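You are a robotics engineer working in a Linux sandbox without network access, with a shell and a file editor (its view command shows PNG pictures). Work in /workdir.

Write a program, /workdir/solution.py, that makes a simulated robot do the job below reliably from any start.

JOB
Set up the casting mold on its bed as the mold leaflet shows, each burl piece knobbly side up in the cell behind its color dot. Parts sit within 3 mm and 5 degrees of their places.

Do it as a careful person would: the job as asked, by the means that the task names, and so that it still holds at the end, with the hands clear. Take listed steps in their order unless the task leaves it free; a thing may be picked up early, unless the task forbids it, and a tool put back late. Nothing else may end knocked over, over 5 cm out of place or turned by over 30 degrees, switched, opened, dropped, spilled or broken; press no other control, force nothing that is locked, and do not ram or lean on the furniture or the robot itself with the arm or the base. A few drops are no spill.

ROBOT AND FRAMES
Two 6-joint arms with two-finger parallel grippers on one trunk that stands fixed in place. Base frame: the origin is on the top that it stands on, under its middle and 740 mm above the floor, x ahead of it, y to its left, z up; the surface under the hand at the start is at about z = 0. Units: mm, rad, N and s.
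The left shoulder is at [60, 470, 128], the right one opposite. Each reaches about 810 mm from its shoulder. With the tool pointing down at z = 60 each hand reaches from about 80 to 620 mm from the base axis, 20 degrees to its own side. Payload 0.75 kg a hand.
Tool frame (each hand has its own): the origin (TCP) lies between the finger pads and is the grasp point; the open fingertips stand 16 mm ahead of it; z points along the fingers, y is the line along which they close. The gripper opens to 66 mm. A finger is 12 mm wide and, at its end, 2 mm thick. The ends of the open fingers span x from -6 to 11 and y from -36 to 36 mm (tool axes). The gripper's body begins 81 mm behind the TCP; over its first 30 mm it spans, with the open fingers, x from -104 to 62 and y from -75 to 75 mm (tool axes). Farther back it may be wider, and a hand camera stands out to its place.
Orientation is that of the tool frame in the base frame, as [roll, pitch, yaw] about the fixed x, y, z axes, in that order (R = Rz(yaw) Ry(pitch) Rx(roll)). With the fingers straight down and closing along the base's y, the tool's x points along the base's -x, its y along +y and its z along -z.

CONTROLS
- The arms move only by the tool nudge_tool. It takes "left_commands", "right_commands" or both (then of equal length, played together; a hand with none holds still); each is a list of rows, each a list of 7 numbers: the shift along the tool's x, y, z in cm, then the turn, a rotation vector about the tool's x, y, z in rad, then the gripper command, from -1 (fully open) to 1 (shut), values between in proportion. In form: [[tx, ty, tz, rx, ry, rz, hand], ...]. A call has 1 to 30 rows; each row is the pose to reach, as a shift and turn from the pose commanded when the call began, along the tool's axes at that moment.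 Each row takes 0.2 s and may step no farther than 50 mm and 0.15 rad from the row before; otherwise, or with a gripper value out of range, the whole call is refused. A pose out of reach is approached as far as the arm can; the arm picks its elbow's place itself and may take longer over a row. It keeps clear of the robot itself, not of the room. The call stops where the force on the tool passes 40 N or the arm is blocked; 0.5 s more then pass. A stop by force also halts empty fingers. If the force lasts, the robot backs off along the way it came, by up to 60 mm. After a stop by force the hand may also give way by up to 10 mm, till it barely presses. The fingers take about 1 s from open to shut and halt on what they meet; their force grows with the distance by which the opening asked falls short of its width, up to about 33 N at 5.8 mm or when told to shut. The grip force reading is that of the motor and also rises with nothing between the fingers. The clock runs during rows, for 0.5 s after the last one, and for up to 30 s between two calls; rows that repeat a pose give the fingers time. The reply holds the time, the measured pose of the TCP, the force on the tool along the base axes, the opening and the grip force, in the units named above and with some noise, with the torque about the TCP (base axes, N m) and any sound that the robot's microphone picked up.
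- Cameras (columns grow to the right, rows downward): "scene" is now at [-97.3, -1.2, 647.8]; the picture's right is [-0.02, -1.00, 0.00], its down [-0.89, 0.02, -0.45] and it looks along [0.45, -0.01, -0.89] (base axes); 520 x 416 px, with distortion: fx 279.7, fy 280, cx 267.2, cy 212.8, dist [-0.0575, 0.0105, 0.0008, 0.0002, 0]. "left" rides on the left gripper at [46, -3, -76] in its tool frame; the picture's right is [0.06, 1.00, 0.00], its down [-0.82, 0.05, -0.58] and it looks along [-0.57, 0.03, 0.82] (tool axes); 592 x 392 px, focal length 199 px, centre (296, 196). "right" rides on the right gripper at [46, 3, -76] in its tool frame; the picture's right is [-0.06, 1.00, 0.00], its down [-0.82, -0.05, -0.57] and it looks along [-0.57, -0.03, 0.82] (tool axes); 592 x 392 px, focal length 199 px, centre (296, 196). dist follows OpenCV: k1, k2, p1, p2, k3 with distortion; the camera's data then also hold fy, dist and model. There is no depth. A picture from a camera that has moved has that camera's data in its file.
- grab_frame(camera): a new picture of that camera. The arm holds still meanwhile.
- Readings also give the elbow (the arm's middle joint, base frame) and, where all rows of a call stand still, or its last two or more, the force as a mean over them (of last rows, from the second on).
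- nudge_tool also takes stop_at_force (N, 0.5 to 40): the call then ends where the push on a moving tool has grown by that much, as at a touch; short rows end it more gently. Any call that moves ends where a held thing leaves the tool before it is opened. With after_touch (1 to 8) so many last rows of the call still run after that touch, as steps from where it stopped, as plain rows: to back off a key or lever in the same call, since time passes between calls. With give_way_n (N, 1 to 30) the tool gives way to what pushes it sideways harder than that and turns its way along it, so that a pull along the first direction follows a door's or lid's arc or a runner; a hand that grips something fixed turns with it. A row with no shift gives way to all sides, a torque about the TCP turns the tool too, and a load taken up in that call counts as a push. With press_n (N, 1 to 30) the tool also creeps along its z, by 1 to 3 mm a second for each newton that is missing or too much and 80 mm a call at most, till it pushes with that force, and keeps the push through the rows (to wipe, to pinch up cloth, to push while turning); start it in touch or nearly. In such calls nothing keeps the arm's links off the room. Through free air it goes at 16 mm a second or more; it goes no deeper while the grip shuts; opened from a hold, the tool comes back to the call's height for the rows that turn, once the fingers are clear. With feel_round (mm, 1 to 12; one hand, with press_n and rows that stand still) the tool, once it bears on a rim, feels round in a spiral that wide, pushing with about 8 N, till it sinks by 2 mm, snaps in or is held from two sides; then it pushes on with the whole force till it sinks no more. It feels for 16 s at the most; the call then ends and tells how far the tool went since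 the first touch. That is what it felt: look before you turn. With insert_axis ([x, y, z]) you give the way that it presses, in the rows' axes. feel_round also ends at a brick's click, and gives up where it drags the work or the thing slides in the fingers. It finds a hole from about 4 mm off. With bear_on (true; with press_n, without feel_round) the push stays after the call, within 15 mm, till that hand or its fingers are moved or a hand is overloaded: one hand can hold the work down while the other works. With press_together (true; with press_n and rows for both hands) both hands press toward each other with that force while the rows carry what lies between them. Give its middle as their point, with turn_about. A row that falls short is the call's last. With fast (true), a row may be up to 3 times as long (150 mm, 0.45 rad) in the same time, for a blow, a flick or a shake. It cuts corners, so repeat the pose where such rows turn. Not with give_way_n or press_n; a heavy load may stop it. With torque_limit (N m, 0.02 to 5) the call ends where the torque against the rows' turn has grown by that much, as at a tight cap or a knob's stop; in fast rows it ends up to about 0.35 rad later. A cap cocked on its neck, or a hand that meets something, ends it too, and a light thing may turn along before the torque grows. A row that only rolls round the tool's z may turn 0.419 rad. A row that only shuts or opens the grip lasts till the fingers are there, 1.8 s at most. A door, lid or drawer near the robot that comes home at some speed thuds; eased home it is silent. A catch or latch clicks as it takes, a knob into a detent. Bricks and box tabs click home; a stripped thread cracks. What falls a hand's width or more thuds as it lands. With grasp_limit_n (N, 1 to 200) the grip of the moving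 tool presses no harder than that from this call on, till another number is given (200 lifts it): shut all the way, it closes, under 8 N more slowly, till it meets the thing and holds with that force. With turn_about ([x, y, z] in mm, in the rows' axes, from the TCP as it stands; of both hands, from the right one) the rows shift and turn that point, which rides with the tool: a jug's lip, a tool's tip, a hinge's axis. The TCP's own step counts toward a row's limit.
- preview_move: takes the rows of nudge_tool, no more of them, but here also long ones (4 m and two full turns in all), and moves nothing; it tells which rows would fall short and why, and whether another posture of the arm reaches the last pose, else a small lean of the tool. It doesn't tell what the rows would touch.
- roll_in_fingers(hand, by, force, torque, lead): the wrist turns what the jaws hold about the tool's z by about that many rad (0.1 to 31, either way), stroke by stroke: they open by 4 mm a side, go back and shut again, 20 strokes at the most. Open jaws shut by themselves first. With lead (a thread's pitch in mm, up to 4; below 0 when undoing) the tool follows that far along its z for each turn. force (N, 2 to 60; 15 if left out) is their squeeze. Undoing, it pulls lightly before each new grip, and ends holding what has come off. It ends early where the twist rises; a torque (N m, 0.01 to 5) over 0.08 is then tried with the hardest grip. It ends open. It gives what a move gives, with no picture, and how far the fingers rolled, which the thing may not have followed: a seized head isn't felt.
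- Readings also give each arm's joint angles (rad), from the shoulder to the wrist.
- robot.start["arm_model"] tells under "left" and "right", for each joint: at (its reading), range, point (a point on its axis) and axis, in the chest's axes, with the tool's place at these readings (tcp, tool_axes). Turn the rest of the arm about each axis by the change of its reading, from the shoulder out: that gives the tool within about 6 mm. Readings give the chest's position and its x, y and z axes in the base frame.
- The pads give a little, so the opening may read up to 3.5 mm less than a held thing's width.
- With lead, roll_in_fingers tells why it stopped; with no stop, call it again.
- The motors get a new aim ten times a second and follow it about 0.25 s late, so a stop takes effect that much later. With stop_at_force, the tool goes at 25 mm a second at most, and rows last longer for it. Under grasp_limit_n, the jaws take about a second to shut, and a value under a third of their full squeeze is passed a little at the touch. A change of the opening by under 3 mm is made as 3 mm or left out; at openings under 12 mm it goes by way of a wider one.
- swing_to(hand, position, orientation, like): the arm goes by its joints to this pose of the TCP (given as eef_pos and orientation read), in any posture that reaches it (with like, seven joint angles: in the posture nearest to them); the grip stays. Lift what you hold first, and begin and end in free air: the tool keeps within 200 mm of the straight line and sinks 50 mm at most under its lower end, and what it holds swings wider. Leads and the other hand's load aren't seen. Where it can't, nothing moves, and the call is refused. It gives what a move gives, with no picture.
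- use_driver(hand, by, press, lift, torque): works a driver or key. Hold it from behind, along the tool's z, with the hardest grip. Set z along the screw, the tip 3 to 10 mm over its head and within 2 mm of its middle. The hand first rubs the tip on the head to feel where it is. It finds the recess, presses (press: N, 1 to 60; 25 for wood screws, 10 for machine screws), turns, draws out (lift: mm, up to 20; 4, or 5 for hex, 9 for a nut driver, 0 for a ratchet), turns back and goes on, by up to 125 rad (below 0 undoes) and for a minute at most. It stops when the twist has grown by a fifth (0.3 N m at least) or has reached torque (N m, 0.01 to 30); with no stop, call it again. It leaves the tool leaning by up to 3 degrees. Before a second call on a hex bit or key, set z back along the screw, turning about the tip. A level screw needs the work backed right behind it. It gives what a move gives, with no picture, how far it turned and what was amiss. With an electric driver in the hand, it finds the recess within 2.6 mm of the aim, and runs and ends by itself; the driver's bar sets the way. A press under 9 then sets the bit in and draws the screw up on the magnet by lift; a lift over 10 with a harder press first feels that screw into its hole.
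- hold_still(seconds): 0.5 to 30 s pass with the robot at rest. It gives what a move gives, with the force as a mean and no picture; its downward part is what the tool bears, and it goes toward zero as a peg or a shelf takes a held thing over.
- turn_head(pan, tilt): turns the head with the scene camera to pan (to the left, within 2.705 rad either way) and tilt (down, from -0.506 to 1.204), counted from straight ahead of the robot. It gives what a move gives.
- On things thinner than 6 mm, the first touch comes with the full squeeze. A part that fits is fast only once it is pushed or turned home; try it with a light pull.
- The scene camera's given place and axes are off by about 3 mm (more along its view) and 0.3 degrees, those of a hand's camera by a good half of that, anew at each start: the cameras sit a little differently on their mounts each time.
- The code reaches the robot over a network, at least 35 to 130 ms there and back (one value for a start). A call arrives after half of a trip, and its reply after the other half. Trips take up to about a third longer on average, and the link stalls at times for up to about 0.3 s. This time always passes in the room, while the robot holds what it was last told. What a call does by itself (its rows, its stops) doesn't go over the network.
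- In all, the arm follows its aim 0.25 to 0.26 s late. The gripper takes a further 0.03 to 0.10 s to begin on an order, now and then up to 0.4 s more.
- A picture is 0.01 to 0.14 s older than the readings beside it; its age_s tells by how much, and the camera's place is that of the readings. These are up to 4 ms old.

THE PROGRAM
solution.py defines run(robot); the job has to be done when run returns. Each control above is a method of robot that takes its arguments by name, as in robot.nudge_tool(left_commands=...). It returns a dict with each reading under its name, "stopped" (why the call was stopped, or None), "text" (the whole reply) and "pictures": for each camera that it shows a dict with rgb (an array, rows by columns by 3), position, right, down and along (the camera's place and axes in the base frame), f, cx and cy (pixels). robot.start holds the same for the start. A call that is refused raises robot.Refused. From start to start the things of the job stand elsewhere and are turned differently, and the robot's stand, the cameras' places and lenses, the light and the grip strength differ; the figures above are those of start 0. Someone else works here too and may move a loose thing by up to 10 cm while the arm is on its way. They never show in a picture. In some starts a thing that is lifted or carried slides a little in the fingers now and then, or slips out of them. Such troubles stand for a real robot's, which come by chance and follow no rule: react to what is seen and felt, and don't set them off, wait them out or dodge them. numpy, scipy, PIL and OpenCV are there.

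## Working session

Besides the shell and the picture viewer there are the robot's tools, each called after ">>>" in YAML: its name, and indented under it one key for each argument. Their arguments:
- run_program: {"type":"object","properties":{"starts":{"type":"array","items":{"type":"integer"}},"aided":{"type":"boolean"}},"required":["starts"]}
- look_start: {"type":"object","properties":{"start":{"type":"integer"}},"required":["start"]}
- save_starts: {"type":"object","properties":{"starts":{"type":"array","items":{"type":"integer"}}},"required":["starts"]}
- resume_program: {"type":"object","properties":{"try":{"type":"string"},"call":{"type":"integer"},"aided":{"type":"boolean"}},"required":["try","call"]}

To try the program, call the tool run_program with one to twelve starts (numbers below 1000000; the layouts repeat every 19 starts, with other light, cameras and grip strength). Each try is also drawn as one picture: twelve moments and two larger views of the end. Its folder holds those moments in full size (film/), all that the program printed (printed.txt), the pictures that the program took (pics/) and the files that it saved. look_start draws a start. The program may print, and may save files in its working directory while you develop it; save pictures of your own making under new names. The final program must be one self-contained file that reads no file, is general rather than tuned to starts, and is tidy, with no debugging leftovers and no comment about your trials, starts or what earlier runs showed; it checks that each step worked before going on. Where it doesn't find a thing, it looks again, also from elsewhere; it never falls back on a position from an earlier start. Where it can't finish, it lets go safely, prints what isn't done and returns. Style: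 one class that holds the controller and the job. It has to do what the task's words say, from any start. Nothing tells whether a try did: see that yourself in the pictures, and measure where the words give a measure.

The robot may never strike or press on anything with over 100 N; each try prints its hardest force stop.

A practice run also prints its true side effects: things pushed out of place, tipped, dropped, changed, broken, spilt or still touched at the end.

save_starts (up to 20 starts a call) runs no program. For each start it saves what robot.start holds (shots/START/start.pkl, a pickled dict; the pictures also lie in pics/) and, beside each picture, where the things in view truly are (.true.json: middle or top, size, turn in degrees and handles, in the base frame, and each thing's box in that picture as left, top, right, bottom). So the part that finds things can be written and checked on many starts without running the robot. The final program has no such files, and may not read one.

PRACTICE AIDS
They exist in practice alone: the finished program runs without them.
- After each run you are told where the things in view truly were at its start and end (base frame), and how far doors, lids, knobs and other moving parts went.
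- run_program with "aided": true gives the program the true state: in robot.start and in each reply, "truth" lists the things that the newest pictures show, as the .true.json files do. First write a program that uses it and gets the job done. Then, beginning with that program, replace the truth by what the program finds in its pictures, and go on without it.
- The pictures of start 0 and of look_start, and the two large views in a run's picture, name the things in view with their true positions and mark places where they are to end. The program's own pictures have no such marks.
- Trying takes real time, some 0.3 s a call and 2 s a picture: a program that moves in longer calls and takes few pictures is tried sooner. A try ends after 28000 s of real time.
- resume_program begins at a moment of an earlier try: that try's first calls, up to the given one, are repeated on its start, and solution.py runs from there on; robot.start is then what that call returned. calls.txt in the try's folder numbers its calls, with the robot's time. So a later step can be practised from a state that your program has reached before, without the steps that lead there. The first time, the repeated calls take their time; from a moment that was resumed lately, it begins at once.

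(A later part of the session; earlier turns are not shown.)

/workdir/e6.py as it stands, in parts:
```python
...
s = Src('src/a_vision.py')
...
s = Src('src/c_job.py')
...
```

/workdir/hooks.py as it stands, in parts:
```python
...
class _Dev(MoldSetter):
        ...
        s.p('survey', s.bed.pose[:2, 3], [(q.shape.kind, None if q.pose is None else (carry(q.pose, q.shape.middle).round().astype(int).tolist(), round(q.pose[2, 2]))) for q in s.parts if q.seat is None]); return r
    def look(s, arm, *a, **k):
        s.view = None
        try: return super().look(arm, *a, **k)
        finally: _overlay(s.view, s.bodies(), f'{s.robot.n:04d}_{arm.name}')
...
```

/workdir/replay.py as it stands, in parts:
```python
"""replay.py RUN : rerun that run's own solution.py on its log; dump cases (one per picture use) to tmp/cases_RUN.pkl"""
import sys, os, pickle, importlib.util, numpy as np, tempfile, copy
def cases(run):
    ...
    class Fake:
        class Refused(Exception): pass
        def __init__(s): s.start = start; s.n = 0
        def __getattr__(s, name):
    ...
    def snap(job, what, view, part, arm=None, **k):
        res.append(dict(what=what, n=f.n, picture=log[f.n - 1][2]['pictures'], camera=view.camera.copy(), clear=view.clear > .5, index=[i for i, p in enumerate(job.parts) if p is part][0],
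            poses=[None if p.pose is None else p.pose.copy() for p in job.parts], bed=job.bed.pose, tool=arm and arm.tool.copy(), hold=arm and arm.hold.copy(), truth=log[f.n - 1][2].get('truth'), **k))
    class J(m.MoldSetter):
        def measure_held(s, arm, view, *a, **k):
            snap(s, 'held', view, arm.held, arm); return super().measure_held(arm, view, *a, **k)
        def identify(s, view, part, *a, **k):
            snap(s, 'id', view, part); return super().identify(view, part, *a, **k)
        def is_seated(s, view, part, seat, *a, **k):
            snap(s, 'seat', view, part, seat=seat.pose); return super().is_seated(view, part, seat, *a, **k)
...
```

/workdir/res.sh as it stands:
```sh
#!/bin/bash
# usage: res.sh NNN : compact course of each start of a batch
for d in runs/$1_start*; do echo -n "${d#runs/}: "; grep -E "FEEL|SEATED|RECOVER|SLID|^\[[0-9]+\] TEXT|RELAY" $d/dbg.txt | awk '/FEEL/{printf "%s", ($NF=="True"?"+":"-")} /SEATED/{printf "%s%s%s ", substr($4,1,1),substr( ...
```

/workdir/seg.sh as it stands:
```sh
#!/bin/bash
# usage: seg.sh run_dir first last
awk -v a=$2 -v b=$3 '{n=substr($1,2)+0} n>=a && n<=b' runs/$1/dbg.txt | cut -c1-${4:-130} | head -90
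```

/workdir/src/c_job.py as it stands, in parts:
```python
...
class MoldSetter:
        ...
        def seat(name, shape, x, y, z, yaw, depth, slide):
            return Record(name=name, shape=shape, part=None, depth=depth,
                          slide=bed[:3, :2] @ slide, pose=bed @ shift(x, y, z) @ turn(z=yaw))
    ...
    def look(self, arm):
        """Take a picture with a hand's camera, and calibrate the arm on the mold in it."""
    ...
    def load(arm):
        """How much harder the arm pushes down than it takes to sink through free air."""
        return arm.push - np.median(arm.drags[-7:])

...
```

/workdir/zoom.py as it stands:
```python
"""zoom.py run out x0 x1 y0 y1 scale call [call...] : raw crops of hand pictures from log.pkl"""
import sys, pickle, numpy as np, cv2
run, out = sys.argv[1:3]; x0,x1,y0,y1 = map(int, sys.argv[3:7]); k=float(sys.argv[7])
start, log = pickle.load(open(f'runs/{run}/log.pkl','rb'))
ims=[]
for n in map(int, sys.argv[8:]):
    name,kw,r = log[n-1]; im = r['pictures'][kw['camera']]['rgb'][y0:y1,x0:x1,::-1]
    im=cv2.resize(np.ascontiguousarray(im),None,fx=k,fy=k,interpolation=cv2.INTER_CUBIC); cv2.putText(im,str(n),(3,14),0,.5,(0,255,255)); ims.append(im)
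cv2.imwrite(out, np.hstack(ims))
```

>>> run_program:
  starts: [0,12,13,14,15,16]
  aided: true

```text
start 0: the program ran to its end; ended at 1598 s after 1001 calls; force stops 0; side effects: none; picture: runs/020_start0/film.png
truly, at the start (base frame, mm): slotted side wall middle [106.0, 113.0, 23.0], turned -127.0 degrees; red clamp yoke middle [501.0, 302.0, 20.0], turned 134.0 degrees; slotted side wall middle [214.0, 269.0, 23.0], turned -102.0 degrees; red clamp yoke middle [349.0, 245.0, 20.0], turned -125.0 degrees; white mold divider middle [179.0, -144.0, 25.0], turned -61.0 degrees; white mold divider middle [200.0, -183.0, 25.0], turned -61.0 degrees; white mold divider middle [221.0, -222.0, 25.0], turned -61.0 degrees; white mold divider middle [242.0, -260.0, 25.0], turned -61.0 degrees; blue burl piece middle [429.0, -136.0, 17.0], turned -101.0 degrees; orange burl piece middle [423.0, -270.0, 17.0], turned -146.0 degrees; purple burl piece middle [417.0, 51.0, 17.0], turned -141.0 degrees; divider holder middle [211.0, -202.0, 8.0], turned -61.0 degrees; mold leaflet middle [593.0, -26.0, 133.0], turned -90.0 degrees
truly, at the end (base frame, mm): slotted side wall middle [269.0, 51.0, 31.0], turned -90.0 degrees; red clamp yoke middle [310.0, -22.0, 47.0], turned 90.0 degrees; slotted side wall middle [351.0, 51.0, 31.0], turned 90.0 degrees; red clamp yoke middle [310.0, 124.0, 47.0], turned 90.0 degrees; white mold divider middle [309.0, -7.0, 34.0], turned 90.0 degrees; white mold divider middle [310.0, 31.0, 34.0], turned -90.0 degrees; white mold divider middle [309.0, 107.0, 34.0], turned 90.0 degrees; white mold divider middle [310.0, 69.0, 34.0], turned 90.0 degrees; blue burl piece middle [310.0, 87.0, 31.0], turned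 92.0 degrees; orange burl piece middle [309.0, 48.0, 31.0], turned -90.0 degrees; purple burl piece middle [309.0, 12.0, 31.0], turned -90.0 degrees; white oil strainer middle [303.0, 540.0, 21.0], turned -90.0 degrees; small steel washer middle [245.0, 605.0, 21.0], turned -90.0 degrees; red exhaust valve middle [303.0, 585.0, 17.0], turned -90.0 degrees; short green vane middle [303.0, 630.0, 20.0], turned 0.0 degrees; pump parts board middle [275.0, 645.0, 12.0], turned -90.0 degrees
cpu 28 calls 1001

start 12: the program ran to its end; ended at 1497 s after 940 calls; force stops 0; side effects: none; picture: runs/020_start12/film.png
truly, at the start (base frame, mm): slotted side wall middle [205.0, 103.0, 23.0], turned 2.0 degrees; red clamp yoke middle [443.0, 207.0, 20.0], turned -94.0 degrees; slotted side wall middle [246.0, 270.0, 23.0], turned 114.0 degrees; red clamp yoke middle [252.0, 153.0, 20.0], turned -89.0 degrees; white mold divider middle [147.0, -148.0, 25.0], turned -53.0 degrees; white mold divider middle [173.0, -183.0, 25.0], turned -53.0 degrees; white mold divider middle [200.0, -218.0, 25.0], turned -53.0 degrees; white mold divider middle [226.0, -253.0, 25.0], turned -53.0 degrees; blue burl piece middle [347.0, -321.0, 17.0], turned -73.0 degrees; orange burl piece middle [458.0, -408.0, 17.0], turned 52.0 degrees; purple burl piece middle [392.0, -189.0, 17.0], turned -87.0 degrees; divider holder middle [187.0, -201.0, 8.0], turned -53.0 degrees; mold leaflet middle [576.0, -67.0, 133.0], turned -79.0 degrees
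truly, at the end (base frame, mm): slotted side wall middle [351.0, -49.0, 31.0], turned 90.0 degrees; red clamp yoke middle [311.0, -122.0, 47.0], turned -90.0 degrees; slotted side wall middle [269.0, -49.0, 31.0], turned -90.0 degrees; red clamp yoke middle [309.0, 24.0, 47.0], turned -90.0 degrees; white mold divider middle [310.0, -106.0, 34.0], turned -90.0 degrees; white mold divider middle [310.0, -69.0, 34.0], turned -90.0 degrees; white mold divider middle [310.0, 7.0, 34.0], turned 90.0 degrees; white mold divider middle [310.0, -31.0, 34.0], turned 90.0 degrees; blue burl piece middle [309.0, -11.0, 31.0], turned -90.0 degrees; orange burl piece middle [309.0, -48.0, 31.0], turned -90.0 degrees; purple burl piece middle [308.0, -86.0, 31.0], turned 90.0 degrees; small steel washer middle [245.0, 505.0, 21.0], turned -90.0 degrees; small steel washer middle [245.0, 565.0, 21.0], turned -90.0 degrees; red exhaust valve middle [303.0, 485.0, 17.0], turned -90.0 degrees; short green vane middle [303.0, 530.0, 20.0], turned 0.0 degrees; white oil strainer middle [303.0, 440.0, 21.0], turned -90.0 degrees
Trouble: the right yoke is not in its seat
Trouble: no yoke is in sight
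Trouble: no yoke is in sight
Trouble: no yoke is in sight
cpu 26 calls 940

start 13: the program ran to its end; ended at 2456 s after 1598 calls; force stops 0; side effects: none; picture: runs/020_start13/film.png
truly, at the start (base frame, mm): slotted side wall middle [76.0, 167.0, 23.0], turned 113.0 degrees; red clamp yoke middle [486.0, 335.0, 20.0], turned -47.0 degrees; slotted side wall middle [287.0, 224.0, 23.0], turned -23.0 degrees; red clamp yoke middle [387.0, 104.0, 20.0], turned -18.0 degrees; white mold divider middle [92.0, -122.0, 25.0], turned -73.0 degrees; white mold divider middle [105.0, -164.0, 25.0], turned -73.0 degrees; white mold divider middle [118.0, -206.0, 25.0], turned -73.0 degrees; white mold divider middle [131.0, -248.0, 25.0], turned -73.0 degrees; blue burl piece middle [388.0, -176.0, 17.0], turned 152.0 degrees; orange burl piece middle [229.0, -305.0, 17.0], turned -21.0 degrees; purple burl piece middle [246.0, -152.0, 17.0], turned -97.0 degrees; mold leaflet middle [555.0, 48.0, 133.0], turned -89.0 degrees; divider holder middle [111.0, -185.0, 8.0], turned -73.0 degrees
truly, at the end (base frame, mm): slotted side wall middle [213.0, 51.0, 33.0], turned -90.0 degrees; red clamp yoke middle [486.0, 335.0, 20.0], turned -47.0 degrees; slotted side wall middle [304.0, 50.0, 32.0], turned 90.0 degrees; red clamp yoke middle [143.0, 12.0, 20.0], turned 164.0 degrees; white mold divider middle [259.0, -7.0, 34.0], turned -91.0 degrees; white mold divider middle [259.0, 107.0, 34.0], turned 89.0 degrees; white mold divider middle [259.0, 69.0, 34.0], turned 89.0 degrees; white mold divider middle [257.0, 31.0, 38.0], turned 88.0 degrees; blue burl piece middle [261.0, 88.0, 31.0], turned -88.0 degrees; orange burl piece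 middle [262.0, 48.0, 31.0], turned -92.0 degrees; purple burl piece middle [262.0, 12.0, 31.0], turned 90.0 degrees; white oil strainer middle [253.0, 540.0, 21.0], turned -90.0 degrees; red exhaust valve middle [253.0, 585.0, 17.0], turned -90.0 degrees; small steel washer middle [195.0, 605.0, 21.0], turned -90.0 degrees; short green vane middle [253.0, 630.0, 20.0], turned 0.0 degrees; flat middle plate middle [364.0, 575.0, 15.0], turned -90.0 degrees
Trouble: the divider 2 does not go in
Trouble: the divider 1 does not go in
Trouble: the left yoke does not go in
Trouble: the left yoke does not go in
cpu 53 calls 1598

start 14: the program ran to its end; ended at 1732 s after 1089 calls; force stops 0; side effects: none; picture: runs/020_start14/film.png
truly, at the start (base frame, mm): slotted side wall middle [110.0, 30.0, 23.0], turned 104.0 degrees; red clamp yoke middle [261.0, 238.0, 20.0], turned -74.0 degrees; slotted side wall middle [420.0, 277.0, 23.0], turned -14.0 degrees; red clamp yoke middle [57.0, 201.0, 20.0], turned 2.0 degrees; white mold divider middle [183.0, -236.0, 25.0], turned -73.0 degrees; white mold divider middle [197.0, -278.0, 25.0], turned -73.0 degrees; white mold divider middle [210.0, -320.0, 25.0], turned -73.0 degrees; white mold divider middle [223.0, -362.0, 25.0], turned -73.0 degrees; blue burl piece middle [327.0, -248.0, 17.0], turned 92.0 degrees; orange burl piece middle [309.0, -348.0, 17.0], turned -54.0 degrees; purple burl piece middle [304.0, -192.0, 17.0], turned 94.0 degrees; mold leaflet middle [508.0, -133.0, 133.0], turned -80.0 degrees; divider holder middle [203.0, -299.0, 8.0], turned -73.0 degrees
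truly, at the end (base frame, mm): slotted side wall middle [301.0, -50.0, 31.0], turned 90.0 degrees; red clamp yoke middle [260.0, -123.0, 47.0], turned -89.0 degrees; slotted side wall middle [219.0, -50.0, 31.0], turned -90.0 degrees; red clamp yoke middle [260.0, 23.0, 47.0], turned 90.0 degrees; white mold divider middle [260.0, -69.0, 34.0], turned -90.0 degrees; white mold divider middle [260.0, -107.0, 34.0], turned 91.0 degrees; white mold divider middle [260.0, -31.0, 34.0], turned 90.0 degrees; white mold divider middle [260.0, 7.0, 34.0], turned 90.0 degrees; blue burl piece middle [260.0, -12.0, 31.0], turned -91.0 degrees; orange burl piece middle [259.0, -49.0, 31.0], turned -91.0 degrees; purple burl piece middle [259.0, -89.0, 31.0], turned 89.0 degrees; red exhaust valve middle [253.0, 485.0, 17.0], turned -90.0 degrees; short green vane middle [253.0, 530.0, 20.0], turned 0.0 degrees; small steel washer middle [195.0, 505.0, 21.0], turned -90.0 degrees; white oil strainer middle [253.0, 440.0, 21.0], turned -90.0 degrees; short green vane middle [253.0, 570.0, 20.0], turned 0.0 degrees
Trouble: the burl is not as it was seen
Trouble: the left yoke is not in its seat
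Trouble: the left yoke does not go in
Trouble: no yoke is in sight
cpu 31 calls 1089

start 15: the program ran to its end; ended at 1591 s after 980 calls; force stops 0; side effects: none; picture: runs/020_start15/film.png
truly, at the start (base frame, mm): slotted side wall middle [258.0, 325.0, 23.0], turned 23.0 degrees; red clamp yoke middle [513.0, 320.0, 20.0], turned -105.0 degrees; slotted side wall middle [169.0, 32.0, 23.0], turned 119.0 degrees; red clamp yoke middle [410.0, 153.0, 20.0], turned 39.0 degrees; white mold divider middle [206.0, -104.0, 25.0], turned -96.0 degrees; white mold divider middle [202.0, -148.0, 25.0], turned -96.0 degrees; white mold divider middle [197.0, -192.0, 25.0], turned -96.0 degrees; white mold divider middle [193.0, -235.0, 25.0], turned -96.0 degrees; blue burl piece middle [301.0, -228.0, 17.0], turned -60.0 degrees; orange burl piece middle [286.0, -327.0, 17.0], turned -62.0 degrees; purple burl piece middle [414.0, -110.0, 17.0], turned -131.0 degrees; mold leaflet middle [584.0, -59.0, 133.0], turned -84.0 degrees; divider holder middle [199.0, -170.0, 8.0], turned -96.0 degrees
truly, at the end (base frame, mm): slotted side wall middle [351.0, 51.0, 31.0], turned 90.0 degrees; red clamp yoke middle [310.0, 124.0, 47.0], turned 90.0 degrees; slotted side wall middle [269.0, 51.0, 31.0], turned -90.0 degrees; red clamp yoke middle [310.0, -22.0, 47.0], turned 90.0 degrees; white mold divider middle [309.0, 107.0, 34.0], turned -90.0 degrees; white mold divider middle [310.0, 31.0, 34.0], turned -90.0 degrees; white mold divider middle [310.0, 69.0, 34.0], turned -90.0 degrees; white mold divider middle [310.0, -6.0, 34.0], turned 90.0 degrees; blue burl piece middle [309.0, 88.0, 31.0], turned -92.0 degrees; orange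 burl piece middle [309.0, 51.0, 31.0], turned -90.0 degrees; purple burl piece middle [311.0, 11.0, 31.0], turned -90.0 degrees; white oil strainer middle [303.0, 540.0, 21.0], turned -90.0 degrees; red exhaust valve middle [303.0, 585.0, 17.0], turned -90.0 degrees; short green vane middle [303.0, 630.0, 20.0], turned 0.0 degrees; small steel washer middle [245.0, 665.0, 21.0], turned -90.0 degrees; pump parts board middle [275.0, 645.0, 12.0], turned -90.0 degrees
Trouble: the right arm does not get to its goal
cpu 29 calls 980

start 16: the program ran to its end; ended at 1707 s after 1051 calls; force stops 0; side effects: none; picture: runs/020_start16/film.png
truly, at the start (base frame, mm): slotted side wall middle [294.0, 270.0, 23.0], turned -109.0 degrees; red clamp yoke middle [515.0, 323.0, 20.0], turned -50.0 degrees; slotted side wall middle [133.0, 171.0, 23.0], turned -93.0 degrees; red clamp yoke middle [389.0, 263.0, 20.0], turned 137.0 degrees; white mold divider middle [260.0, -137.0, 25.0], turned -109.0 degrees; white mold divider middle [246.0, -178.0, 25.0], turned -109.0 degrees; white mold divider middle [231.0, -220.0, 25.0], turned -109.0 degrees; white mold divider middle [217.0, -261.0, 25.0], turned -109.0 degrees; blue burl piece middle [350.0, -190.0, 17.0], turned -83.0 degrees; orange burl piece middle [350.0, -281.0, 17.0], turned -63.0 degrees; purple burl piece middle [347.0, -109.0, 17.0], turned -95.0 degrees; divider holder middle [238.0, -199.0, 8.0], turned -109.0 degrees; mold leaflet middle [580.0, 24.0, 133.0], turned -93.0 degrees
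truly, at the end (base frame, mm): slotted side wall middle [269.0, 51.0, 31.0], turned -90.0 degrees; red clamp yoke middle [310.0, -23.0, 47.0], turned -90.0 degrees; slotted side wall middle [351.0, 51.0, 31.0], turned 90.0 degrees; red clamp yoke middle [310.0, 124.0, 47.0], turned -90.0 degrees; white mold divider middle [309.0, -7.0, 34.0], turned 90.0 degrees; white mold divider middle [309.0, 31.0, 34.0], turned -90.0 degrees; white mold divider middle [309.0, 70.0, 34.0], turned -90.0 degrees; white mold divider middle [309.0, 108.0, 34.0], turned 90.0 degrees; blue burl piece middle [309.0, 89.0, 31.0], turned -90.0 degrees; orange burl piece middle [311.0, 49.0, 31.0], turned -90.0 degrees; purple burl piece middle [311.0, 14.0, 31.0], turned -89.0 degrees; white oil strainer middle [303.0, 540.0, 21.0], turned -90.0 degrees; red exhaust valve middle [303.0, 585.0, 17.0], turned -90.0 degrees; short green vane middle [303.0, 630.0, 20.0], turned 0.0 degrees; pump parts board middle [275.0, 645.0, 12.0], turned -90.0 degrees; short green vane middle [303.0, 670.0, 20.0], turned 0.0 degrees
cpu 31 calls 1051
```

```bash
cd /workdir && ./res.sh 020; grep -h WALLS runs/020_start*/dbg.txt | cut -d' ' -f3- | paste - - - | cut -c1-170
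```

```text
020_start0: +nw +fw ~+d4 +d3 +d2 relay ~+d1 relay ~~bb ~ob pb +ly +ry 
020_start12: +nw +fw +d4 +d3 +d2 +d1 bb ob pb +ly relay +ry! R[930] R[934] R[936] R[938] 
020_start13: +nw +fw +d4 +d3 --------R[513] relay --------R[645] relay --+d1 ~++d2 ~~bb ob pb ---~-----R[1307] relay -~-~-~-----R[1570] relay 
020_start14: ~+nw +fw +d3 +d4 +d2 +d1 ~bb R[626] ob pb +ly! R[845] ~--------R[978] relay +ry R[1086] 
020_start15: +nw +fw +d4 R[290] relay +d1 T+d3 +d2 relay bb ~ob pb +ly +ry 
020_start16: +nw +fw +d4 +d3 relay +d1 relay +d2 relay ~bb ob pb +ly +ry 
WALLS [-0.6   0.12] [-1.23  1.11]	WALLS [-2.8   4.34] [-2.9   3.04]	WALLS [-2.22  3.04] [-0.18  1.66]
WALLS [-4.54  5.82] [-2.    3.85]	WALLS [-3.82  5.13] [-1.72  4.9 ]	WALLS [-3.9   5.98] [-1.26  3.69]
WALLS [-7.19  9.01] [-6.05  7.41]	WALLS [-8.43  8.99] [-4.67  7.57]	WALLS [-6.2   5.09] [-5.97  8.42]
WALLS [-0.87  2.1 ] [-1.45  1.76]	WALLS [-1.95  2.93] [0.14 0.93]	WALLS [-1.39  1.64] [-0.09  1.05]
WALLS [-0.05  1.13] [ 0.22 -1.96]	WALLS [-0.34  1.13] [-0.33  0.94]	WALLS [-4.43  5.47] [-1.4   2.19]
WALLS [-3.16  3.78] [-4.83  5.56]	WALLS [-1.14  1.22] [-1.06 -0.88]	WALLS [-2.96  3.83] [-4.49  4.38]
WALLS [-2.3   3.84] [-5.83  5.88]	WALLS [ 0.41 -0.31] [-4.87  5.37]	
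```

```bash
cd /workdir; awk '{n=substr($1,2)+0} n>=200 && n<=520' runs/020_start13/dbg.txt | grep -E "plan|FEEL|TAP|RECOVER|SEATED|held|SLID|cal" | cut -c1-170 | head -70
```

```text
[200 340s]   cal right True 376/485 [ 0.73 -0.87 -1.57 -0.22 -0.11 -0.09]
[200 340s] plan divider [  89. -121.] right divider 4 cost 10 lean 0 w 8.0 0.1s
[202 342s]   cal right True 384/465 [ 0.2   0.48 -0.11 -0.17 -0.06 -0.03]
[220 368s]   cal right True 408/543 [ 0.46 -0.19 -0.19 -0.04  0.2   0.09]
[220 368s]   held divider ['127/223', '187/223'] change [ 0.3 -0.6  0.1] truth-est [ 4.  -1.1 -0.3] tilt 10 (10)
[236 392s]   cal right True 461/548 [ 0.01 -0.06 -0.3   0.07  0.02 -0.13]
[236 392s]   held divider ['184/222', '183/222'] change [-0.  -0.1 -0.1] truth-est [ 4.  -1.8 -0.4] tilt 10 (10)
[252 420s]   TAP 9 calls 0.3 -1.1 41.6 -9.5 -0.1 0.0 => 0.1 0.6 38.1 -9.2 -0.3 0.3
[256 429s] FEEL divider 4 (0, 0) True
[284 471s]   cal right True 305/388 [0.26 0.2  0.5  0.05 0.02 0.02]
[284 471s] SEATED divider 4 True 76/86 [ 0.01 -0.31 -0.4   0.25 -0.04  0.45]
[284 471s] plan divider [ 128. -248.] right divider 3 cost 16 lean 10 w 8.0 0.1s
[287 479s]   cal right False 0/0 [0. 0. 0. 0. 0. 0.]
[287 479s] plan divider [ 129. -250.] right divider 3 cost 16 lean 10 w 8.0 0.1s
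[289 480s]   cal right False 0/0 [0. 0. 0. 0. 0. 0.]
[307 511s]   cal right True 445/553 [ 0.44 -0.07  0.72  0.19 -0.21 -0.01]
[307 511s]   held divider ['203/250', '204/250'] change [-0.4  0.4  0.2] truth-est [ 3.3 -2.   0.2] tilt 11 (10)
[316 523s]   cal right True 416/506 [-0.4  -0.19 -0.59 -0.05 -0.02  0.01]
[316 523s]   held divider ['194/250', '199/250'] change [-0.   0.1  0.1] truth-est [ 3.3 -1.9  0.8] tilt 10 (10)
[345 573s]   TAP 22 calls 0.4 2.0 41.3 9.5 0.1 -0.2 => 0.0 -1.0 33.1 8.4 0.4 0.1
[349 582s] FEEL divider 3 (0, 0) True
[380 629s]   cal right False 184/555 [ 0.33  0.62  0.33  0.16  0.01 -0.04]
[380 629s] SEATED divider 3 True 46/74 [ 0.06 -0.58  0.76 -0.09 -0.18 -2.01]
[380 629s] plan divider [ 102. -164.] right divider 2 cost 28 lean 20 w 8.0 0.0s
[383 632s]   cal right True 183/264 [ 0.07 -0.52  0.64  0.22 -0.   -0.  ]
[383 632s] plan divider [ 104. -164.] right divider 2 cost 28 lean 20 w 8.0 0.0s
[388 643s]   cal right False 0/0 [0. 0. 0. 0. 0. 0.]
[408 677s]   cal right False 268/703 [ 0.46  0.61  0.88  0.12 -0.02  0.06]
[408 677s]   held divider ['207/250', '206/250'] change [-0.6  0.1 -0.3] truth-est [ 2.  -2.2 -0.3] tilt 9 (9)
[422 698s]   cal right False 252/584 [ 0.54  0.65  0.73  0.09 -0.01  0.06]
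[422 698s]   held divider ['180/250', '188/250'] change [-0.1 -0.8 -0.5] truth-est [ 2.8 -2.  -1. ] tilt 10 (10)
[422 698s] FEEL divider 2 (0, 0) False
[426 701s]   cal right False 279/705 [ 0.4   0.75  1.24  0.12 -0.03  0.07]
[426 701s]   held divider ['194/250', '199/250'] change [-0.   0.1  0. ] truth-est [ 3.2 -2.6 -1.9] tilt 10 (10)
[432 709s]   cal right False 248/592 [ 0.42  0.68  0.44  0.09 -0.01 -0.03]
[432 709s]   held divider ['183/250', '190/250'] change [-0.  -0.2 -0.1] truth-est [ 3.3 -2.9 -1.4] tilt 9 (10)
[432 709s] FEEL divider 2 (0.4, 0) False
[435 711s]   cal right False 274/693 [0.29 0.67 0.87 0.09 0.02 0.03]
[435 711s]   held divider ['206/250', '206/250'] change [-0.  -0.2 -0.1] truth-est [ 2.8 -3.  -1.2] tilt 9 (9)
[443 722s]   cal right False 253/594 [ 0.41  0.63  0.7   0.12 -0.03  0.04]
[443 722s]   held divider ['184/250', '183/250'] change [ 0.  -0.2 -0. ] truth-est [ 2.9 -2.4 -2.1] tilt 9 (10)
[443 722s] FEEL divider 2 (0, 0.9) False
[447 726s]   cal right False 269/715 [ 0.5   0.6   0.73  0.1  -0.01  0.08]
[447 726s]   held divider ['201/250', '204/250'] change [0.1 1.  0.6] truth-est [ 2.1 -2.8 -0.7] tilt 10 (10)
[466 752s]   cal right False 255/598 [0.4  0.67 0.85 0.06 0.   0.08]
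[466 752s]   held divider ['191/250', '196/250'] change [-0.  -0.1  0. ] truth-est [ 2.9 -2.3 -0.9] tilt 10 (10)
[466 752s] FEEL divider 2 (0, -0.9) False
[469 754s]   cal right False 269/726 [ 0.54  0.65  1.04  0.14 -0.03  0.02]
[469 754s]   held divider ['202/250', '204/250'] change [0.  0.3 0.1] truth-est [ 2.2 -2.6 -1.3] tilt 10 (10)
[477 765s]   cal right False 254/599 [ 0.36  0.62  0.65  0.12 -0.    0.03]
[477 765s]   held divider ['190/250', '196/250'] change [-0.  -0.2 -0.1] truth-est [ 2.8 -2.2 -1.2] tilt 10 (10)
[477 765s] FEEL divider 2 (0.8, 0) False
[480 768s]   cal right False 283/725 [-0.12  0.68  0.66  0.12  0.04  0.06]
[480 768s]   held divider ['200/250', '203/250'] change [-0.   0.2  0.1] truth-est [ 3.  -2.6 -0.4] tilt 9 (9)
[490 782s]   cal right False 228/587 [0.55 0.49 0.68 0.13 0.02 0.05]
[490 782s]   held divider ['187/250', '185/250'] change [-0.1 -0.9 -0.6] truth-est [ 2.7 -2.7 -1.4] tilt 10 (10)
[490 782s] FEEL divider 2 (-0.3, 0) False
[495 786s]   cal right False 320/715 [0.41 1.06 1.69 0.08 0.   0.01]
[495 786s]   held divider ['208/250', '208/250'] change [-0.  -0.2 -0.2] truth-est [ 2.6 -2.2 -3.2] tilt 10 (10)
[501 794s]   cal right False 233/589 [0.53 0.49 0.61 0.08 0.03 0.04]
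[501 794s]   held divider ['172/250', '176/250'] change [-0.1 -1.5 -0.7] truth-est [ 4.  -2.2 -3.4] tilt 10 (10)
[501 794s] FEEL divider 2 (0.4, 1.5) False
[504 797s]   cal right False 299/736 [ 0.24  0.21  0.37  0.14 -0.01  0.03]
[504 797s]   held divider ['205/250', '206/250'] change [0.1 0.4 0.2] truth-est [ 3.1 -2.3 -3. ] tilt 10 (10)
[512 807s]   cal right False 225/587 [ 0.21  0.63  0.57  0.15  0.03 -0.01]
[512 807s]   held divider ['187/250', '186/250'] change [ 0.  -0.3 -0.1] truth-est [ 4.2 -1.9 -2.8] tilt 10 (10)
[512 807s] FEEL divider 2 (0.4, -1.5) False
[513 809s] RECOVER Trouble('the divider 2 does not go in')
[517 817s]   cal right False 83/170 [-2.43 -1.47  0.35  0.12  0.03 -0.08]
[517 817s]   held divider ['178/250', '186/250'] change [-0.2 -0.   0. ] truth-est [ 5.6  1.3 -2.7] tilt 2 (0)
```

```bash
cd /workdir && ./seg.sh 020_start13 316 380 100; python zoom.py 020_start13 tmp/z.png 60 540 0 330 1.3 316 380 408
```

```text
[316 523s]   cal right True 416/506 [-0.4  -0.19 -0.59 -0.05 -0.02  0.01]
[316 523s]   held divider ['194/250', '199/250'] change [-0.   0.1  0.1] truth-est [ 3.3 -1.9  0.8] 
[316 523s]    descend (1.5,) {'stride': 1.5}
[317 525s]     creep -0.3 -0.2 -1.5 0.0 0.0 0.0 -> -0.1 2.0 48.4 9.8 0.1 0.2 load -1.4
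[318 527s]     creep 0.0 0.0 -1.5 0.0 0.0 0.0 -> 0.1 2.8 45.6 9.9 0.1 0.1 load -0.7
[319 528s]     creep 0.0 0.7 -1.5 0.0 0.0 0.0 -> 0.1 2.6 45.9 9.8 0.1 0.2 load -4.2
[320 530s]     creep 0.0 0.6 -1.5 0.0 0.0 0.0 -> -0.1 1.9 47.3 9.6 0.3 0.1 load -3.9
[321 532s]     creep 0.0 0.0 -1.5 0.0 0.0 0.0 -> -0.3 0.8 46.2 9.3 0.3 0.2 load 0.2
[322 533s]     creep -0.3 -0.7 -1.5 0.0 0.0 -0.2 -> 0.0 1.7 43.4 9.5 0.1 -0.1 load 0.6
[323 535s]     creep 0.0 0.0 -1.5 0.0 0.0 0.0 -> 0.4 2.0 41.3 9.5 0.1 -0.2 load -1.6
[324 537s]     creep 0.0 0.0 -1.0 0.0 0.0 0.0 -> 0.1 1.1 41.3 9.3 0.1 -0.1 load -0.4
[325 538s]     creep 0.0 0.0 -1.0 0.0 0.0 0.0 -> 0.4 2.0 39.9 9.4 0.1 -0.1 load -0.8
[326 540s]     creep 0.0 0.0 -1.0 0.0 0.0 0.0 -> 0.4 1.6 40.0 9.3 0.1 -0.1 load -0.3
[327 542s]     creep 0.0 0.0 -1.0 0.0 0.0 0.0 -> 0.4 1.6 40.1 9.3 0.1 -0.2 load -1.2
[328 543s]     creep 0.0 0.0 -1.0 0.0 0.0 0.0 -> 0.5 1.3 39.7 9.1 0.3 -0.3 load -0.3
[329 545s]     creep 0.0 0.0 -1.0 0.0 0.0 0.0 -> 0.3 0.8 39.6 9.0 0.3 -0.3 load 1.3
[330 546s]     creep 0.0 0.0 -1.0 0.0 0.0 0.0 -> 0.2 0.3 39.3 8.8 0.4 -0.4 load 4.1
[331 550s]     creep 0.1 1.0 1.4 0.0 -0.0 0.3 -> 0.1 -0.3 43.1 8.7 0.4 -0.4 load -1.3
[332 552s]     creep 0.0 0.0 -1.0 0.0 0.0 0.0 -> 0.1 -0.3 43.1 8.7 0.4 -0.4 load -1.6
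[333 553s]     creep 0.0 0.0 -1.0 0.0 0.0 0.0 -> 0.1 -0.2 41.0 8.7 0.4 -0.3 load 0.5
[334 555s]     creep 0.0 0.0 -1.0 0.0 0.0 0.0 -> 0.2 -0.3 39.6 8.7 0.4 -0.2 load -0.2
[335 556s]     creep 0.0 0.0 -1.0 0.0 0.0 0.0 -> 0.0 -1.0 38.6 8.5 0.4 -0.3 load 0.4
[336 558s]     creep 0.0 0.0 -1.0 0.0 0.0 0.0 -> 1.1 -1.2 36.5 8.6 0.4 0.1 load -2.8
[337 560s]     creep 0.0 0.0 -1.0 0.0 0.0 0.0 -> 1.5 -0.7 35.4 8.6 0.3 0.1 load 0.6
[338 561s]     creep 0.0 0.0 -1.0 0.0 0.0 0.0 -> 1.6 -0.9 34.4 8.6 0.3 0.2 load 0.5
[339 563s]     creep 0.0 0.0 -1.0 0.0 0.0 0.0 -> 1.6 -0.9 34.4 8.6 0.3 0.2 load -0.7
[340 564s]     creep 0.0 0.0 -1.0 0.0 0.0 0.0 -> 1.6 -0.8 33.8 8.6 0.3 0.2 load 1.5
[341 566s]     creep 0.0 0.0 -1.0 0.0 0.0 0.0 -> 1.4 -0.8 33.8 8.6 0.3 0.2 load -1.9
[342 568s]     creep 0.0 0.0 -1.0 0.0 0.0 0.0 -> 1.0 -1.0 33.9 8.5 0.3 0.1 load 0.9
[343 569s]     creep 0.0 0.0 -1.0 0.0 0.0 0.0 -> 0.7 -1.0 33.8 8.5 0.3 0.1 load 2.1
[344 571s]     creep 0.0 0.0 -1.0 0.0 0.0 0.0 -> 0.0 -1.1 33.2 8.4 0.4 0.1 load 5.9
[345 573s]     creep 0.0 0.6 0.0 0.0 0.0 0.0 -> 0.0 -1.0 33.1 8.4 0.4 0.1 load 2.4
[345 573s]   TAP 22 calls 0.4 2.0 41.3 9.5 0.1 -0.2 => 0.0 -1.0 33.1 8.4 0.4 0.1
[346 575s]     creep 0.0 -0.5 -1.5 1.8 0.0 0.0 -> 0.0 -1.1 31.6 6.8 0.5 0.4 load 6.6
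[347 577s]     creep 0.0 -0.6 -0.1 2.7 0.3 -0.3 -> 0.2 -1.3 26.9 4.1 0.2 0.2 load 2.8
[348 580s]     creep 0.0 -0.7 -1.4 2.9 0.0 -0.2 -> 3.1 -0.7 20.4 1.4 0.1 0.4 load -2.2
[349 582s]     creep 2.1 -0.3 -1.8 1.0 0.0 -0.3 -> 3.3 -1.0 17.3 0.8 0.0 0.4 load -2.2
[349 582s] FEEL divider 3 (0, 0) True
[349 582s]    descend (2,) {'stride': 3}
[350 584s]     creep 2.3 -0.7 -3.0 0.6 0.0 -0.3 -> 3.1 -1.1 15.7 0.0 0.0 0.3 load -2.9
[351 585s]     creep 2.2 -0.8 -3.0 0.0 0.0 -0.2 -> 1.6 -1.1 15.2 -0.2 0.0 0.2 load -0.2
[352 587s]     creep 1.1 -0.8 -3.0 0.0 0.0 -0.1 -> 0.7 -1.4 14.1 -0.3 0.1 0.2 load -0.9
[353 588s]     creep 0.5 -1.0 -3.0 0.0 0.0 -0.2 -> 1.2 -1.2 11.5 -0.6 0.0 0.0 load 0.5
[354 590s]     creep 0.8 -0.8 -3.0 -0.4 0.0 0.0 -> 1.2 -1.3 9.3 -0.7 0.1 0.0 load 0.3
[355 592s]     creep 0.8 -0.9 -3.0 -0.5 0.0 0.0 -> 1.1 -1.0 10.1 -0.6 0.2 0.1 load -2.7
[356 594s]     creep 0.7 -0.7 -3.0 -0.4 0.0 0.0 -> 0.9 -1.0 9.6 -0.3 0.1 0.0 load -2.4
[357 595s]     creep 0.6 -0.7 -3.0 0.0 0.0 0.0 -> 0.5 -1.0 9.3 -0.3 0.1 0.0 load 1.2
[358 597s]     creep 0.3 -0.7 -3.0 0.0 0.0 0.0 -> -0.1 -1.1 7.3 -0.4 0.3 -0.0 load 2.3
[359 598s]     creep 0.0 -0.8 -3.0 0.0 0.0 0.0 -> -0.2 -1.3 4.4 -0.7 0.3 0.2 load 2.3
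[360 600s]     creep 0.0 -0.9 -2.4 -0.5 0.0 0.0 -> 0.1 -1.1 3.4 -0.5 0.3 0.1 load 1.3
[361 602s]     creep 0.0 -0.8 -1.4 -0.4 0.0 0.0 -> 0.3 -1.3 1.9 -0.6 0.3 0.1 load 3.4
[362 603s]     creep 0.0 0.0 -1.0 0.0 0.0 0.0 -> 0.3 -1.3 1.4 -0.6 0.3 0.1 load 3.2
[363 605s]     creep 0.0 0.0 -1.0 0.0 0.0 0.0 -> 0.3 -1.3 0.3 -0.5 0.3 0.1 load 4.1
[364 606s]     creep 0.0 0.0 -1.0 0.0 0.0 0.0 -> 0.3 -1.3 0.3 -0.5 0.3 0.1 load 6.1
[366 609s]     creep 0.0 0.0 4.0 0.0 0.0 0.0 -> 6.9 -7.1 -5.4 -1.2 0.2 -1.4 load -4.1
[367 611s]     creep 0.0 0.4 4.0 0.0 0.0 0.0 -> 6.5 -7.2 -4.5 -1.3 0.2 -1.4 load -4.7
[368 613s]     creep 0.5 0.4 4.0 0.0 0.0 0.0 -> 6.7 -7.4 -1.8 -1.6 0.3 -1.5 load -4.9
[369 614s]     creep 0.3 0.6 4.0 0.4 0.0 0.0 -> 6.6 -7.0 0.3 -1.7 0.4 -1.5 load -3.6
[370 616s]     creep 0.5 0.3 4.0 0.5 0.0 0.0 -> 6.3 -7.0 -0.2 -1.6 0.4 -1.4 load -4.4
[371 617s]     creep 0.6 0.3 4.0 0.4 0.0 0.0 -> 6.0 -6.7 0.2 -1.5 0.6 -1.2 load -5.9
[372 619s]     creep 0.8 0.0 4.0 0.3 0.0 0.0 -> 6.0 -7.1 2.4 -1.6 0.7 -1.2 load -8.0
[373 621s]     creep 0.9 0.4 4.0 0.4 -0.3 0.0 -> 6.6 -6.3 7.5 -1.0 0.5 -1.0 load -6.6
[374 622s]     creep 0.4 0.0 4.0 0.0 0.0 -0.3 -> 6.7 -7.5 9.6 -1.1 0.6 -1.1 load -7.5
[375 624s]     creep 0.4 0.6 4.0 0.0 0.0 -0.2 -> 6.7 -7.9 13.6 -1.3 0.6 -1.3 load -8.3
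[380 629s]   cal right False 184/555 [ 0.33  0.62  0.33  0.16  0.01 -0.04]
[380 629s] SEATED divider 3 True 46/74 [ 0.06 -0.58  0.76 -0.09 -0.18 -2.01]
[380 629s] plan divider [ 102. -164.] right divider 2 cost 28 lean 20 w 8.0 0.0s
```

View /workdir/tmp/z.png

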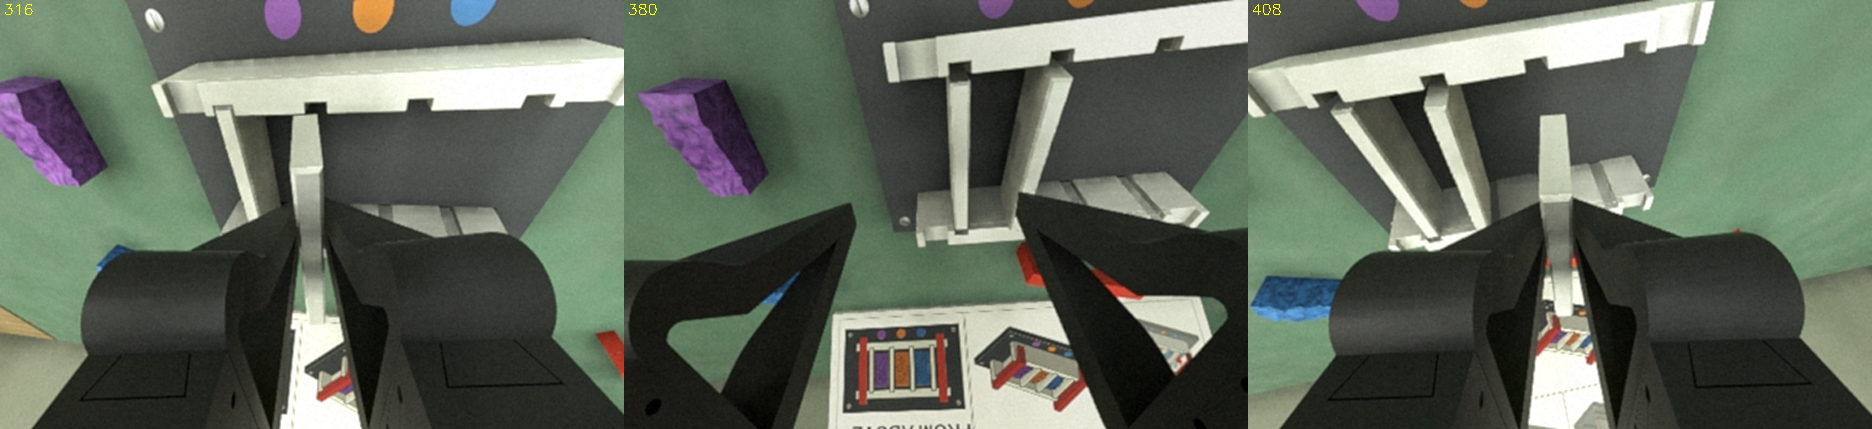

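```bash
cd /workdir && python - <<'E'
t=open('replay.py').read()
t=t.replace("def __init__(s): s.start = start; s.n = 0","def __init__(s): s.start = start; s.n = 0; s.t = 0; s.truth = None")
t=t.replace("    class J(m.MoldSetter):","    m._log = m._overlay = lambda *a, **k: None\n    class J(m._Dev):")
t=t.replace("        def is_seated(","        def look(s, arm, *a, **k):\n            v = super().look(arm, *a, **k); snap(s, 'look', v, s.parts[0], seated=[q.seat and q.seat.name for q in s.parts]); return v\n        def is_seated(")
open('replay.py','w').write(t)
E
(python replay.py 018_start{8,9,10,11} 020_start{0,12} 2>&1 | grep replayed) & (python replay.py 020_start{13,14,15,16} 2>&1 | grep replayed); wait
grep -h "SEATED.*yoke" runs/0{17,18,20}*/dbg.txt | cut -c1-120; grep -E "TEXT|RECOVER" runs/020_start15/dbg.txt | cut -c1-400; ./seg.sh 020_start15 283 290 150
```

```text
020_start13 replayed 1598 of 1598
020_start14 replayed 1089 of 1089
020_start15 replayed 980 of 980
020_start16 replayed 1051 of 1051
018_start8 replayed 949 of 949
018_start9 replayed 958 of 958
018_start10 replayed 902 of 902
018_start11 replayed 872 of 872
020_start0 replayed 1001 of 1001
020_start12 replayed 940 of 940
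[688 1096s] SEATED left yoke False 93/103 [-2.11  0.29 -2.42  0.02  0.52 -0.17]
[914 1421s] SEATED right yoke True 98/106 [ 0.92  0.69  0.62 -0.13 -0.29 -0.38]
[698 1096s] SEATED left yoke True 74/114 [-0.75  0.93  0.08 -0.85 -0.12  0.01]
[774 1221s] SEATED right yoke True 107/125 [ 0.82 -1.21 -1.78  0.33 -0.31  0.09]
[730 1133s] SEATED left yoke True 104/115 [ 0.34  0.1   0.04 -0.03 -0.1  -0.17]
[810 1258s] SEATED right yoke True 135/159 [ 1.29 -0.88 -1.71  0.28 -0.68 -0.08]
[718 1132s] SEATED left yoke True 101/120 [-0.38  0.67 -0.64 -0.23  0.17 -0.04]
[829 1307s] SEATED right yoke True 152/194 [-1.    0.9   1.2   1.56  1.31 -0.34]
[823 1339s] SEATED right yoke True 145/171 [ 1.36  0.58 -1.87  0.65 -1.36 -0.07]
[901 1462s] SEATED left yoke True 130/169 [-1.94  0.4  -1.52 -0.33  1.02  0.17]
[779 1220s] SEATED right yoke True 154/182 [ 0.04 -0.25  0.81 -0.13  0.89 -0.54]
[871 1375s] SEATED left yoke True 121/193 [-1.15 -0.27 -2.04  0.19  0.99  0.11]
[820 1313s] SEATED left yoke True 133/212 [ 0.81  0.42 -1.42 -0.03 -0.13 -0.25]
[947 1518s] SEATED right yoke True 145/184 [ 0.19 -2.45 -0.27 -1.02  0.15  0.09]
[868 1421s] SEATED left yoke True 147/186 [-1.71  0.14 -1.61  0.13  0.54 -0.34]
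[957 1573s] SEATED right yoke True 142/177 [-0.61 -0.58 -0.12 -0.83  0.33 -0.03]
[915 1455s] SEATED left yoke True 120/165 [-0.55 -1.41 -1.33 -0.67  0.83 -0.01]
[1000 1593s] SEATED right yoke True 128/185 [ 1.   -0.04 -0.45  0.46  0.09  0.01]
[804 1284s] SEATED left yoke True 125/215 [ 0.02  0.43 -1.67 -0.53 -0.68 -0.11]
[930 1483s] SEATED right yoke False 126/158 [-0.67  2.51 -1.08  1.14 -0.    0.41]
[845 1372s] SEATED left yoke False 118/160 [-0.48  0.98 -2.42  0.21  1.14  0.31]
[1086 1727s] SEATED right yoke True 158/201 [ 0.15  0.36 -0.34 -0.57 -0.07  0.45]
[889 1440s] SEATED left yoke True 121/161 [-0.35 -0.17 -2.14  0.29  0.71 -0.38]
[979 1586s] SEATED right yoke True 143/178 [-0.43 -1.4   0.65 -0.41  0.04 -0.08]
[966 1565s] SEATED left yoke True 127/186 [-1.19  0.1  -1.86 -0.02 -0.29 -0.67]
[1050 1703s] SEATED right yoke True 135/186 [ 1.56 -0.62  0.22 -0.88  0.45 -0.16]
[290 472s] RECOVER Trouble('the right arm does not get to its goal')
[423] TEXT time: 694.5 | left_eef_pos: [240.3, 503.5, 173.0] | left_orientation: [-3.11, 0.009, -3.141] | left_wrist_force: [1.3, -0.4, -0.3] | left_moment: [0.02, -0.01, 0.0] | left_finger_gap: 66.1 | left_gripper_force: 0.1 | left_joint angles: [-0.22, -0.579, 0.0, 2.281, 0.033, 1.44, -0.225] | left_elbow: [-51.9, 445.0, 411.8] | right_eef_pos: [303.3, 24
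[290 472s] RECOVER Trouble('the right arm does not get to its goal')
```

```bash
cd /workdir && grep -E "plan|ident" runs/020_start15/dbg.txt | sed -n 12,24p | cut -c1-150; python - <<'E'
import pickle,numpy as np
st,log=pickle.load(open('runs/020_start15/log.pkl','rb'))
for n in range(276,291):
    name,kw,r=log[n-1]
    if 'right_eef_pos' in r: print(n,name,len(kw.get('right_commands',[])),r['right_eef_pos'],r['right_joint angles'],r['right_wrist_force'],r['right_finger_gap'])
print(log[422][2]['text'][-300:])
E
```

```text
[188 313s]   ident divider True ['152/166'] [ 0.17 -0.44 -0.07 -0.03  0.26  0.2 ] z 4.8 up [ 0.42 -0.08 57.3 ]
[265 438s] plan divider [ 208. -108.] right divider 3 cost 20 lean 10 w 8.0 0.1s
[268 441s]   ident divider True ['159/166'] [ 0.01 -0.81  0.01  0.01 -0.21 -0.31] z 5.0 up [-0.21 -0.01 57.3 ]
[268 441s] plan divider [ 208. -108.] right divider 3 cost 20 lean 10 w 8.0 0.1s
[270 442s]   ident divider True ['217/223'] [ 0.04 -0.    0.09 -0.09 -0.2  -0.05] z 5.1 up [-0.41  0.07 57.3 ]
[318 516s] plan divider [134.  -6.] left divider 1 cost 12 lean 0 w 8.0 0.1s
[321 522s]   ident divider True ['114/118'] [ 0.37  0.14 -0.14 -0.07  0.01 -0.45] z -0.1 up [ 0.01  0.07 57.3 ]
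[321 522s] plan divider [134.  -6.] left divider 1 cost 11 lean 0 w 8.0 0.1s
[326 532s]   ident divider True ['120/128'] [ 0.14 -0.85  0.    0.07 -0.01  0.15] z -0.1 up [ 0.   -0.01 57.3 ]
[396 642s] plan divider [ 204. -155.] right divider 3 cost 20 lean 10 w 8.0 0.1s
[402 656s]   ident divider True ['148/166'] [-0.84  1.54 -0.29  0.04  0.03 -0.32] z 4.7 up [ 0.03 -0.04 57.3 ]
[402 656s] plan divider [ 203. -154.] right divider 3 cost 19 lean 10 w 8.0 0.0s
[406 666s]   ident divider True ['126/134'] [ 0.45 -1.18  0.14 -0.04 -0.33  0.15] z 4.8 up [-0.31 -0.   57.3 ]
276 nudge_tool 5 [203.3, -111.0, 58.5] [1.283, 0.23, 0.0, 1.869, -0.204, 1.056, 1.412] [0.6, 2.3, 2.6] 31.5
277 nudge_tool 5 [203.6, -110.5, 54.2] [1.283, 0.239, 0.0, 1.873, -0.208, 1.04, 1.414] [1.1, 1.2, 2.3] 31.5
278 nudge_tool 5 [203.8, -110.2, 50.5] [1.283, 0.246, 0.0, 1.876, -0.208, 1.031, 1.417] [0.2, 1.6, 4.0] 31.5
279 nudge_tool 5 [203.4, -111.0, 45.9] [1.283, 0.253, 0.0, 1.887, -0.211, 1.016, 1.421] [1.0, 2.3, 3.6] 31.5
280 nudge_tool 5 [203.4, -111.3, 41.7] [1.283, 0.26, 0.0, 1.892, -0.213, 1.004, 1.424] [-0.4, 2.0, 3.9] 31.5
281 nudge_tool 5 [203.4, -111.5, 38.7] [1.283, 0.265, 0.0, 1.894, -0.213, 0.997, 1.426] [0.7, 0.6, 3.0] 31.5
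282 nudge_tool 2 [203.3, -111.5, 38.4] [1.283, 0.265, 0.0, 1.895, -0.213, 0.997, 1.424] [-0.3, 0.7, 3.2] 6.8
283 nudge_tool 4 [203.0, -112.4, 49.2] [1.283, 0.244, 0.0, 1.885, -0.206, 1.03, 1.417] [-0.8, -0.3, -5.1] 6.8
284 nudge_tool 7 [202.7, -111.8, 125.8] [1.283, 0.141, 0.0, 1.749, -0.185, 1.265, 1.36] [0.3, 0.8, -5.0] 6.8
285 nudge_tool 13 [303.2, 25.9, 125.0] [1.192, 1.028, 0.0, 0.248, -0.236, 1.977, 1.004] [-2.3, -5.0, 0.8] 6.8
286 nudge_tool 1 [303.4, 27.0, 107.5] [1.192, 1.037, 0.0, 0.297, -0.229, 1.946, 1.019] [-2.4, -4.6, -1.8] 6.8
287 nudge_tool 1 [304.6, 26.9, 130.8] [1.192, 1.023, 0.0, 0.241, -0.239, 1.976, 1.018] [-0.7, -4.1, 0.3] 6.8
288 nudge_tool 1 [304.2, 27.9, 109.8] [1.192, 1.038, 0.0, 0.283, -0.23, 1.946, 1.009] [0.9, 1.9, 0.9] 6.8
289 nudge_tool 1 [304.5, 26.0, 131.1] [1.19, 1.023, 0.0, 0.239, -0.236, 1.979, 1.014] [-1.7, -4.8, 0.4] 6.8
290 nudge_tool 1 [303.0, 28.2, 101.9] [1.194, 1.059, 0.0, 0.269, -0.232, 1.955, 1.016] [1.9, 3.1, 0.5] 6.8
 reach, approached as far as the arm can: row 14 (row 14: the arm is stretched; short by 3.0 mm and 0.0 rad)
right joints allow a turn about the tool's z of: [1.92, -4.014]
chest position: [-0.0, 0.0, 128.0]
chest axes: [[1.0, 0.0, 0.0], [0.0, 1.0, 0.0], [0.0, 0.0, 1.0]]
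head pan, tilt: [0.0, 1.051]
```

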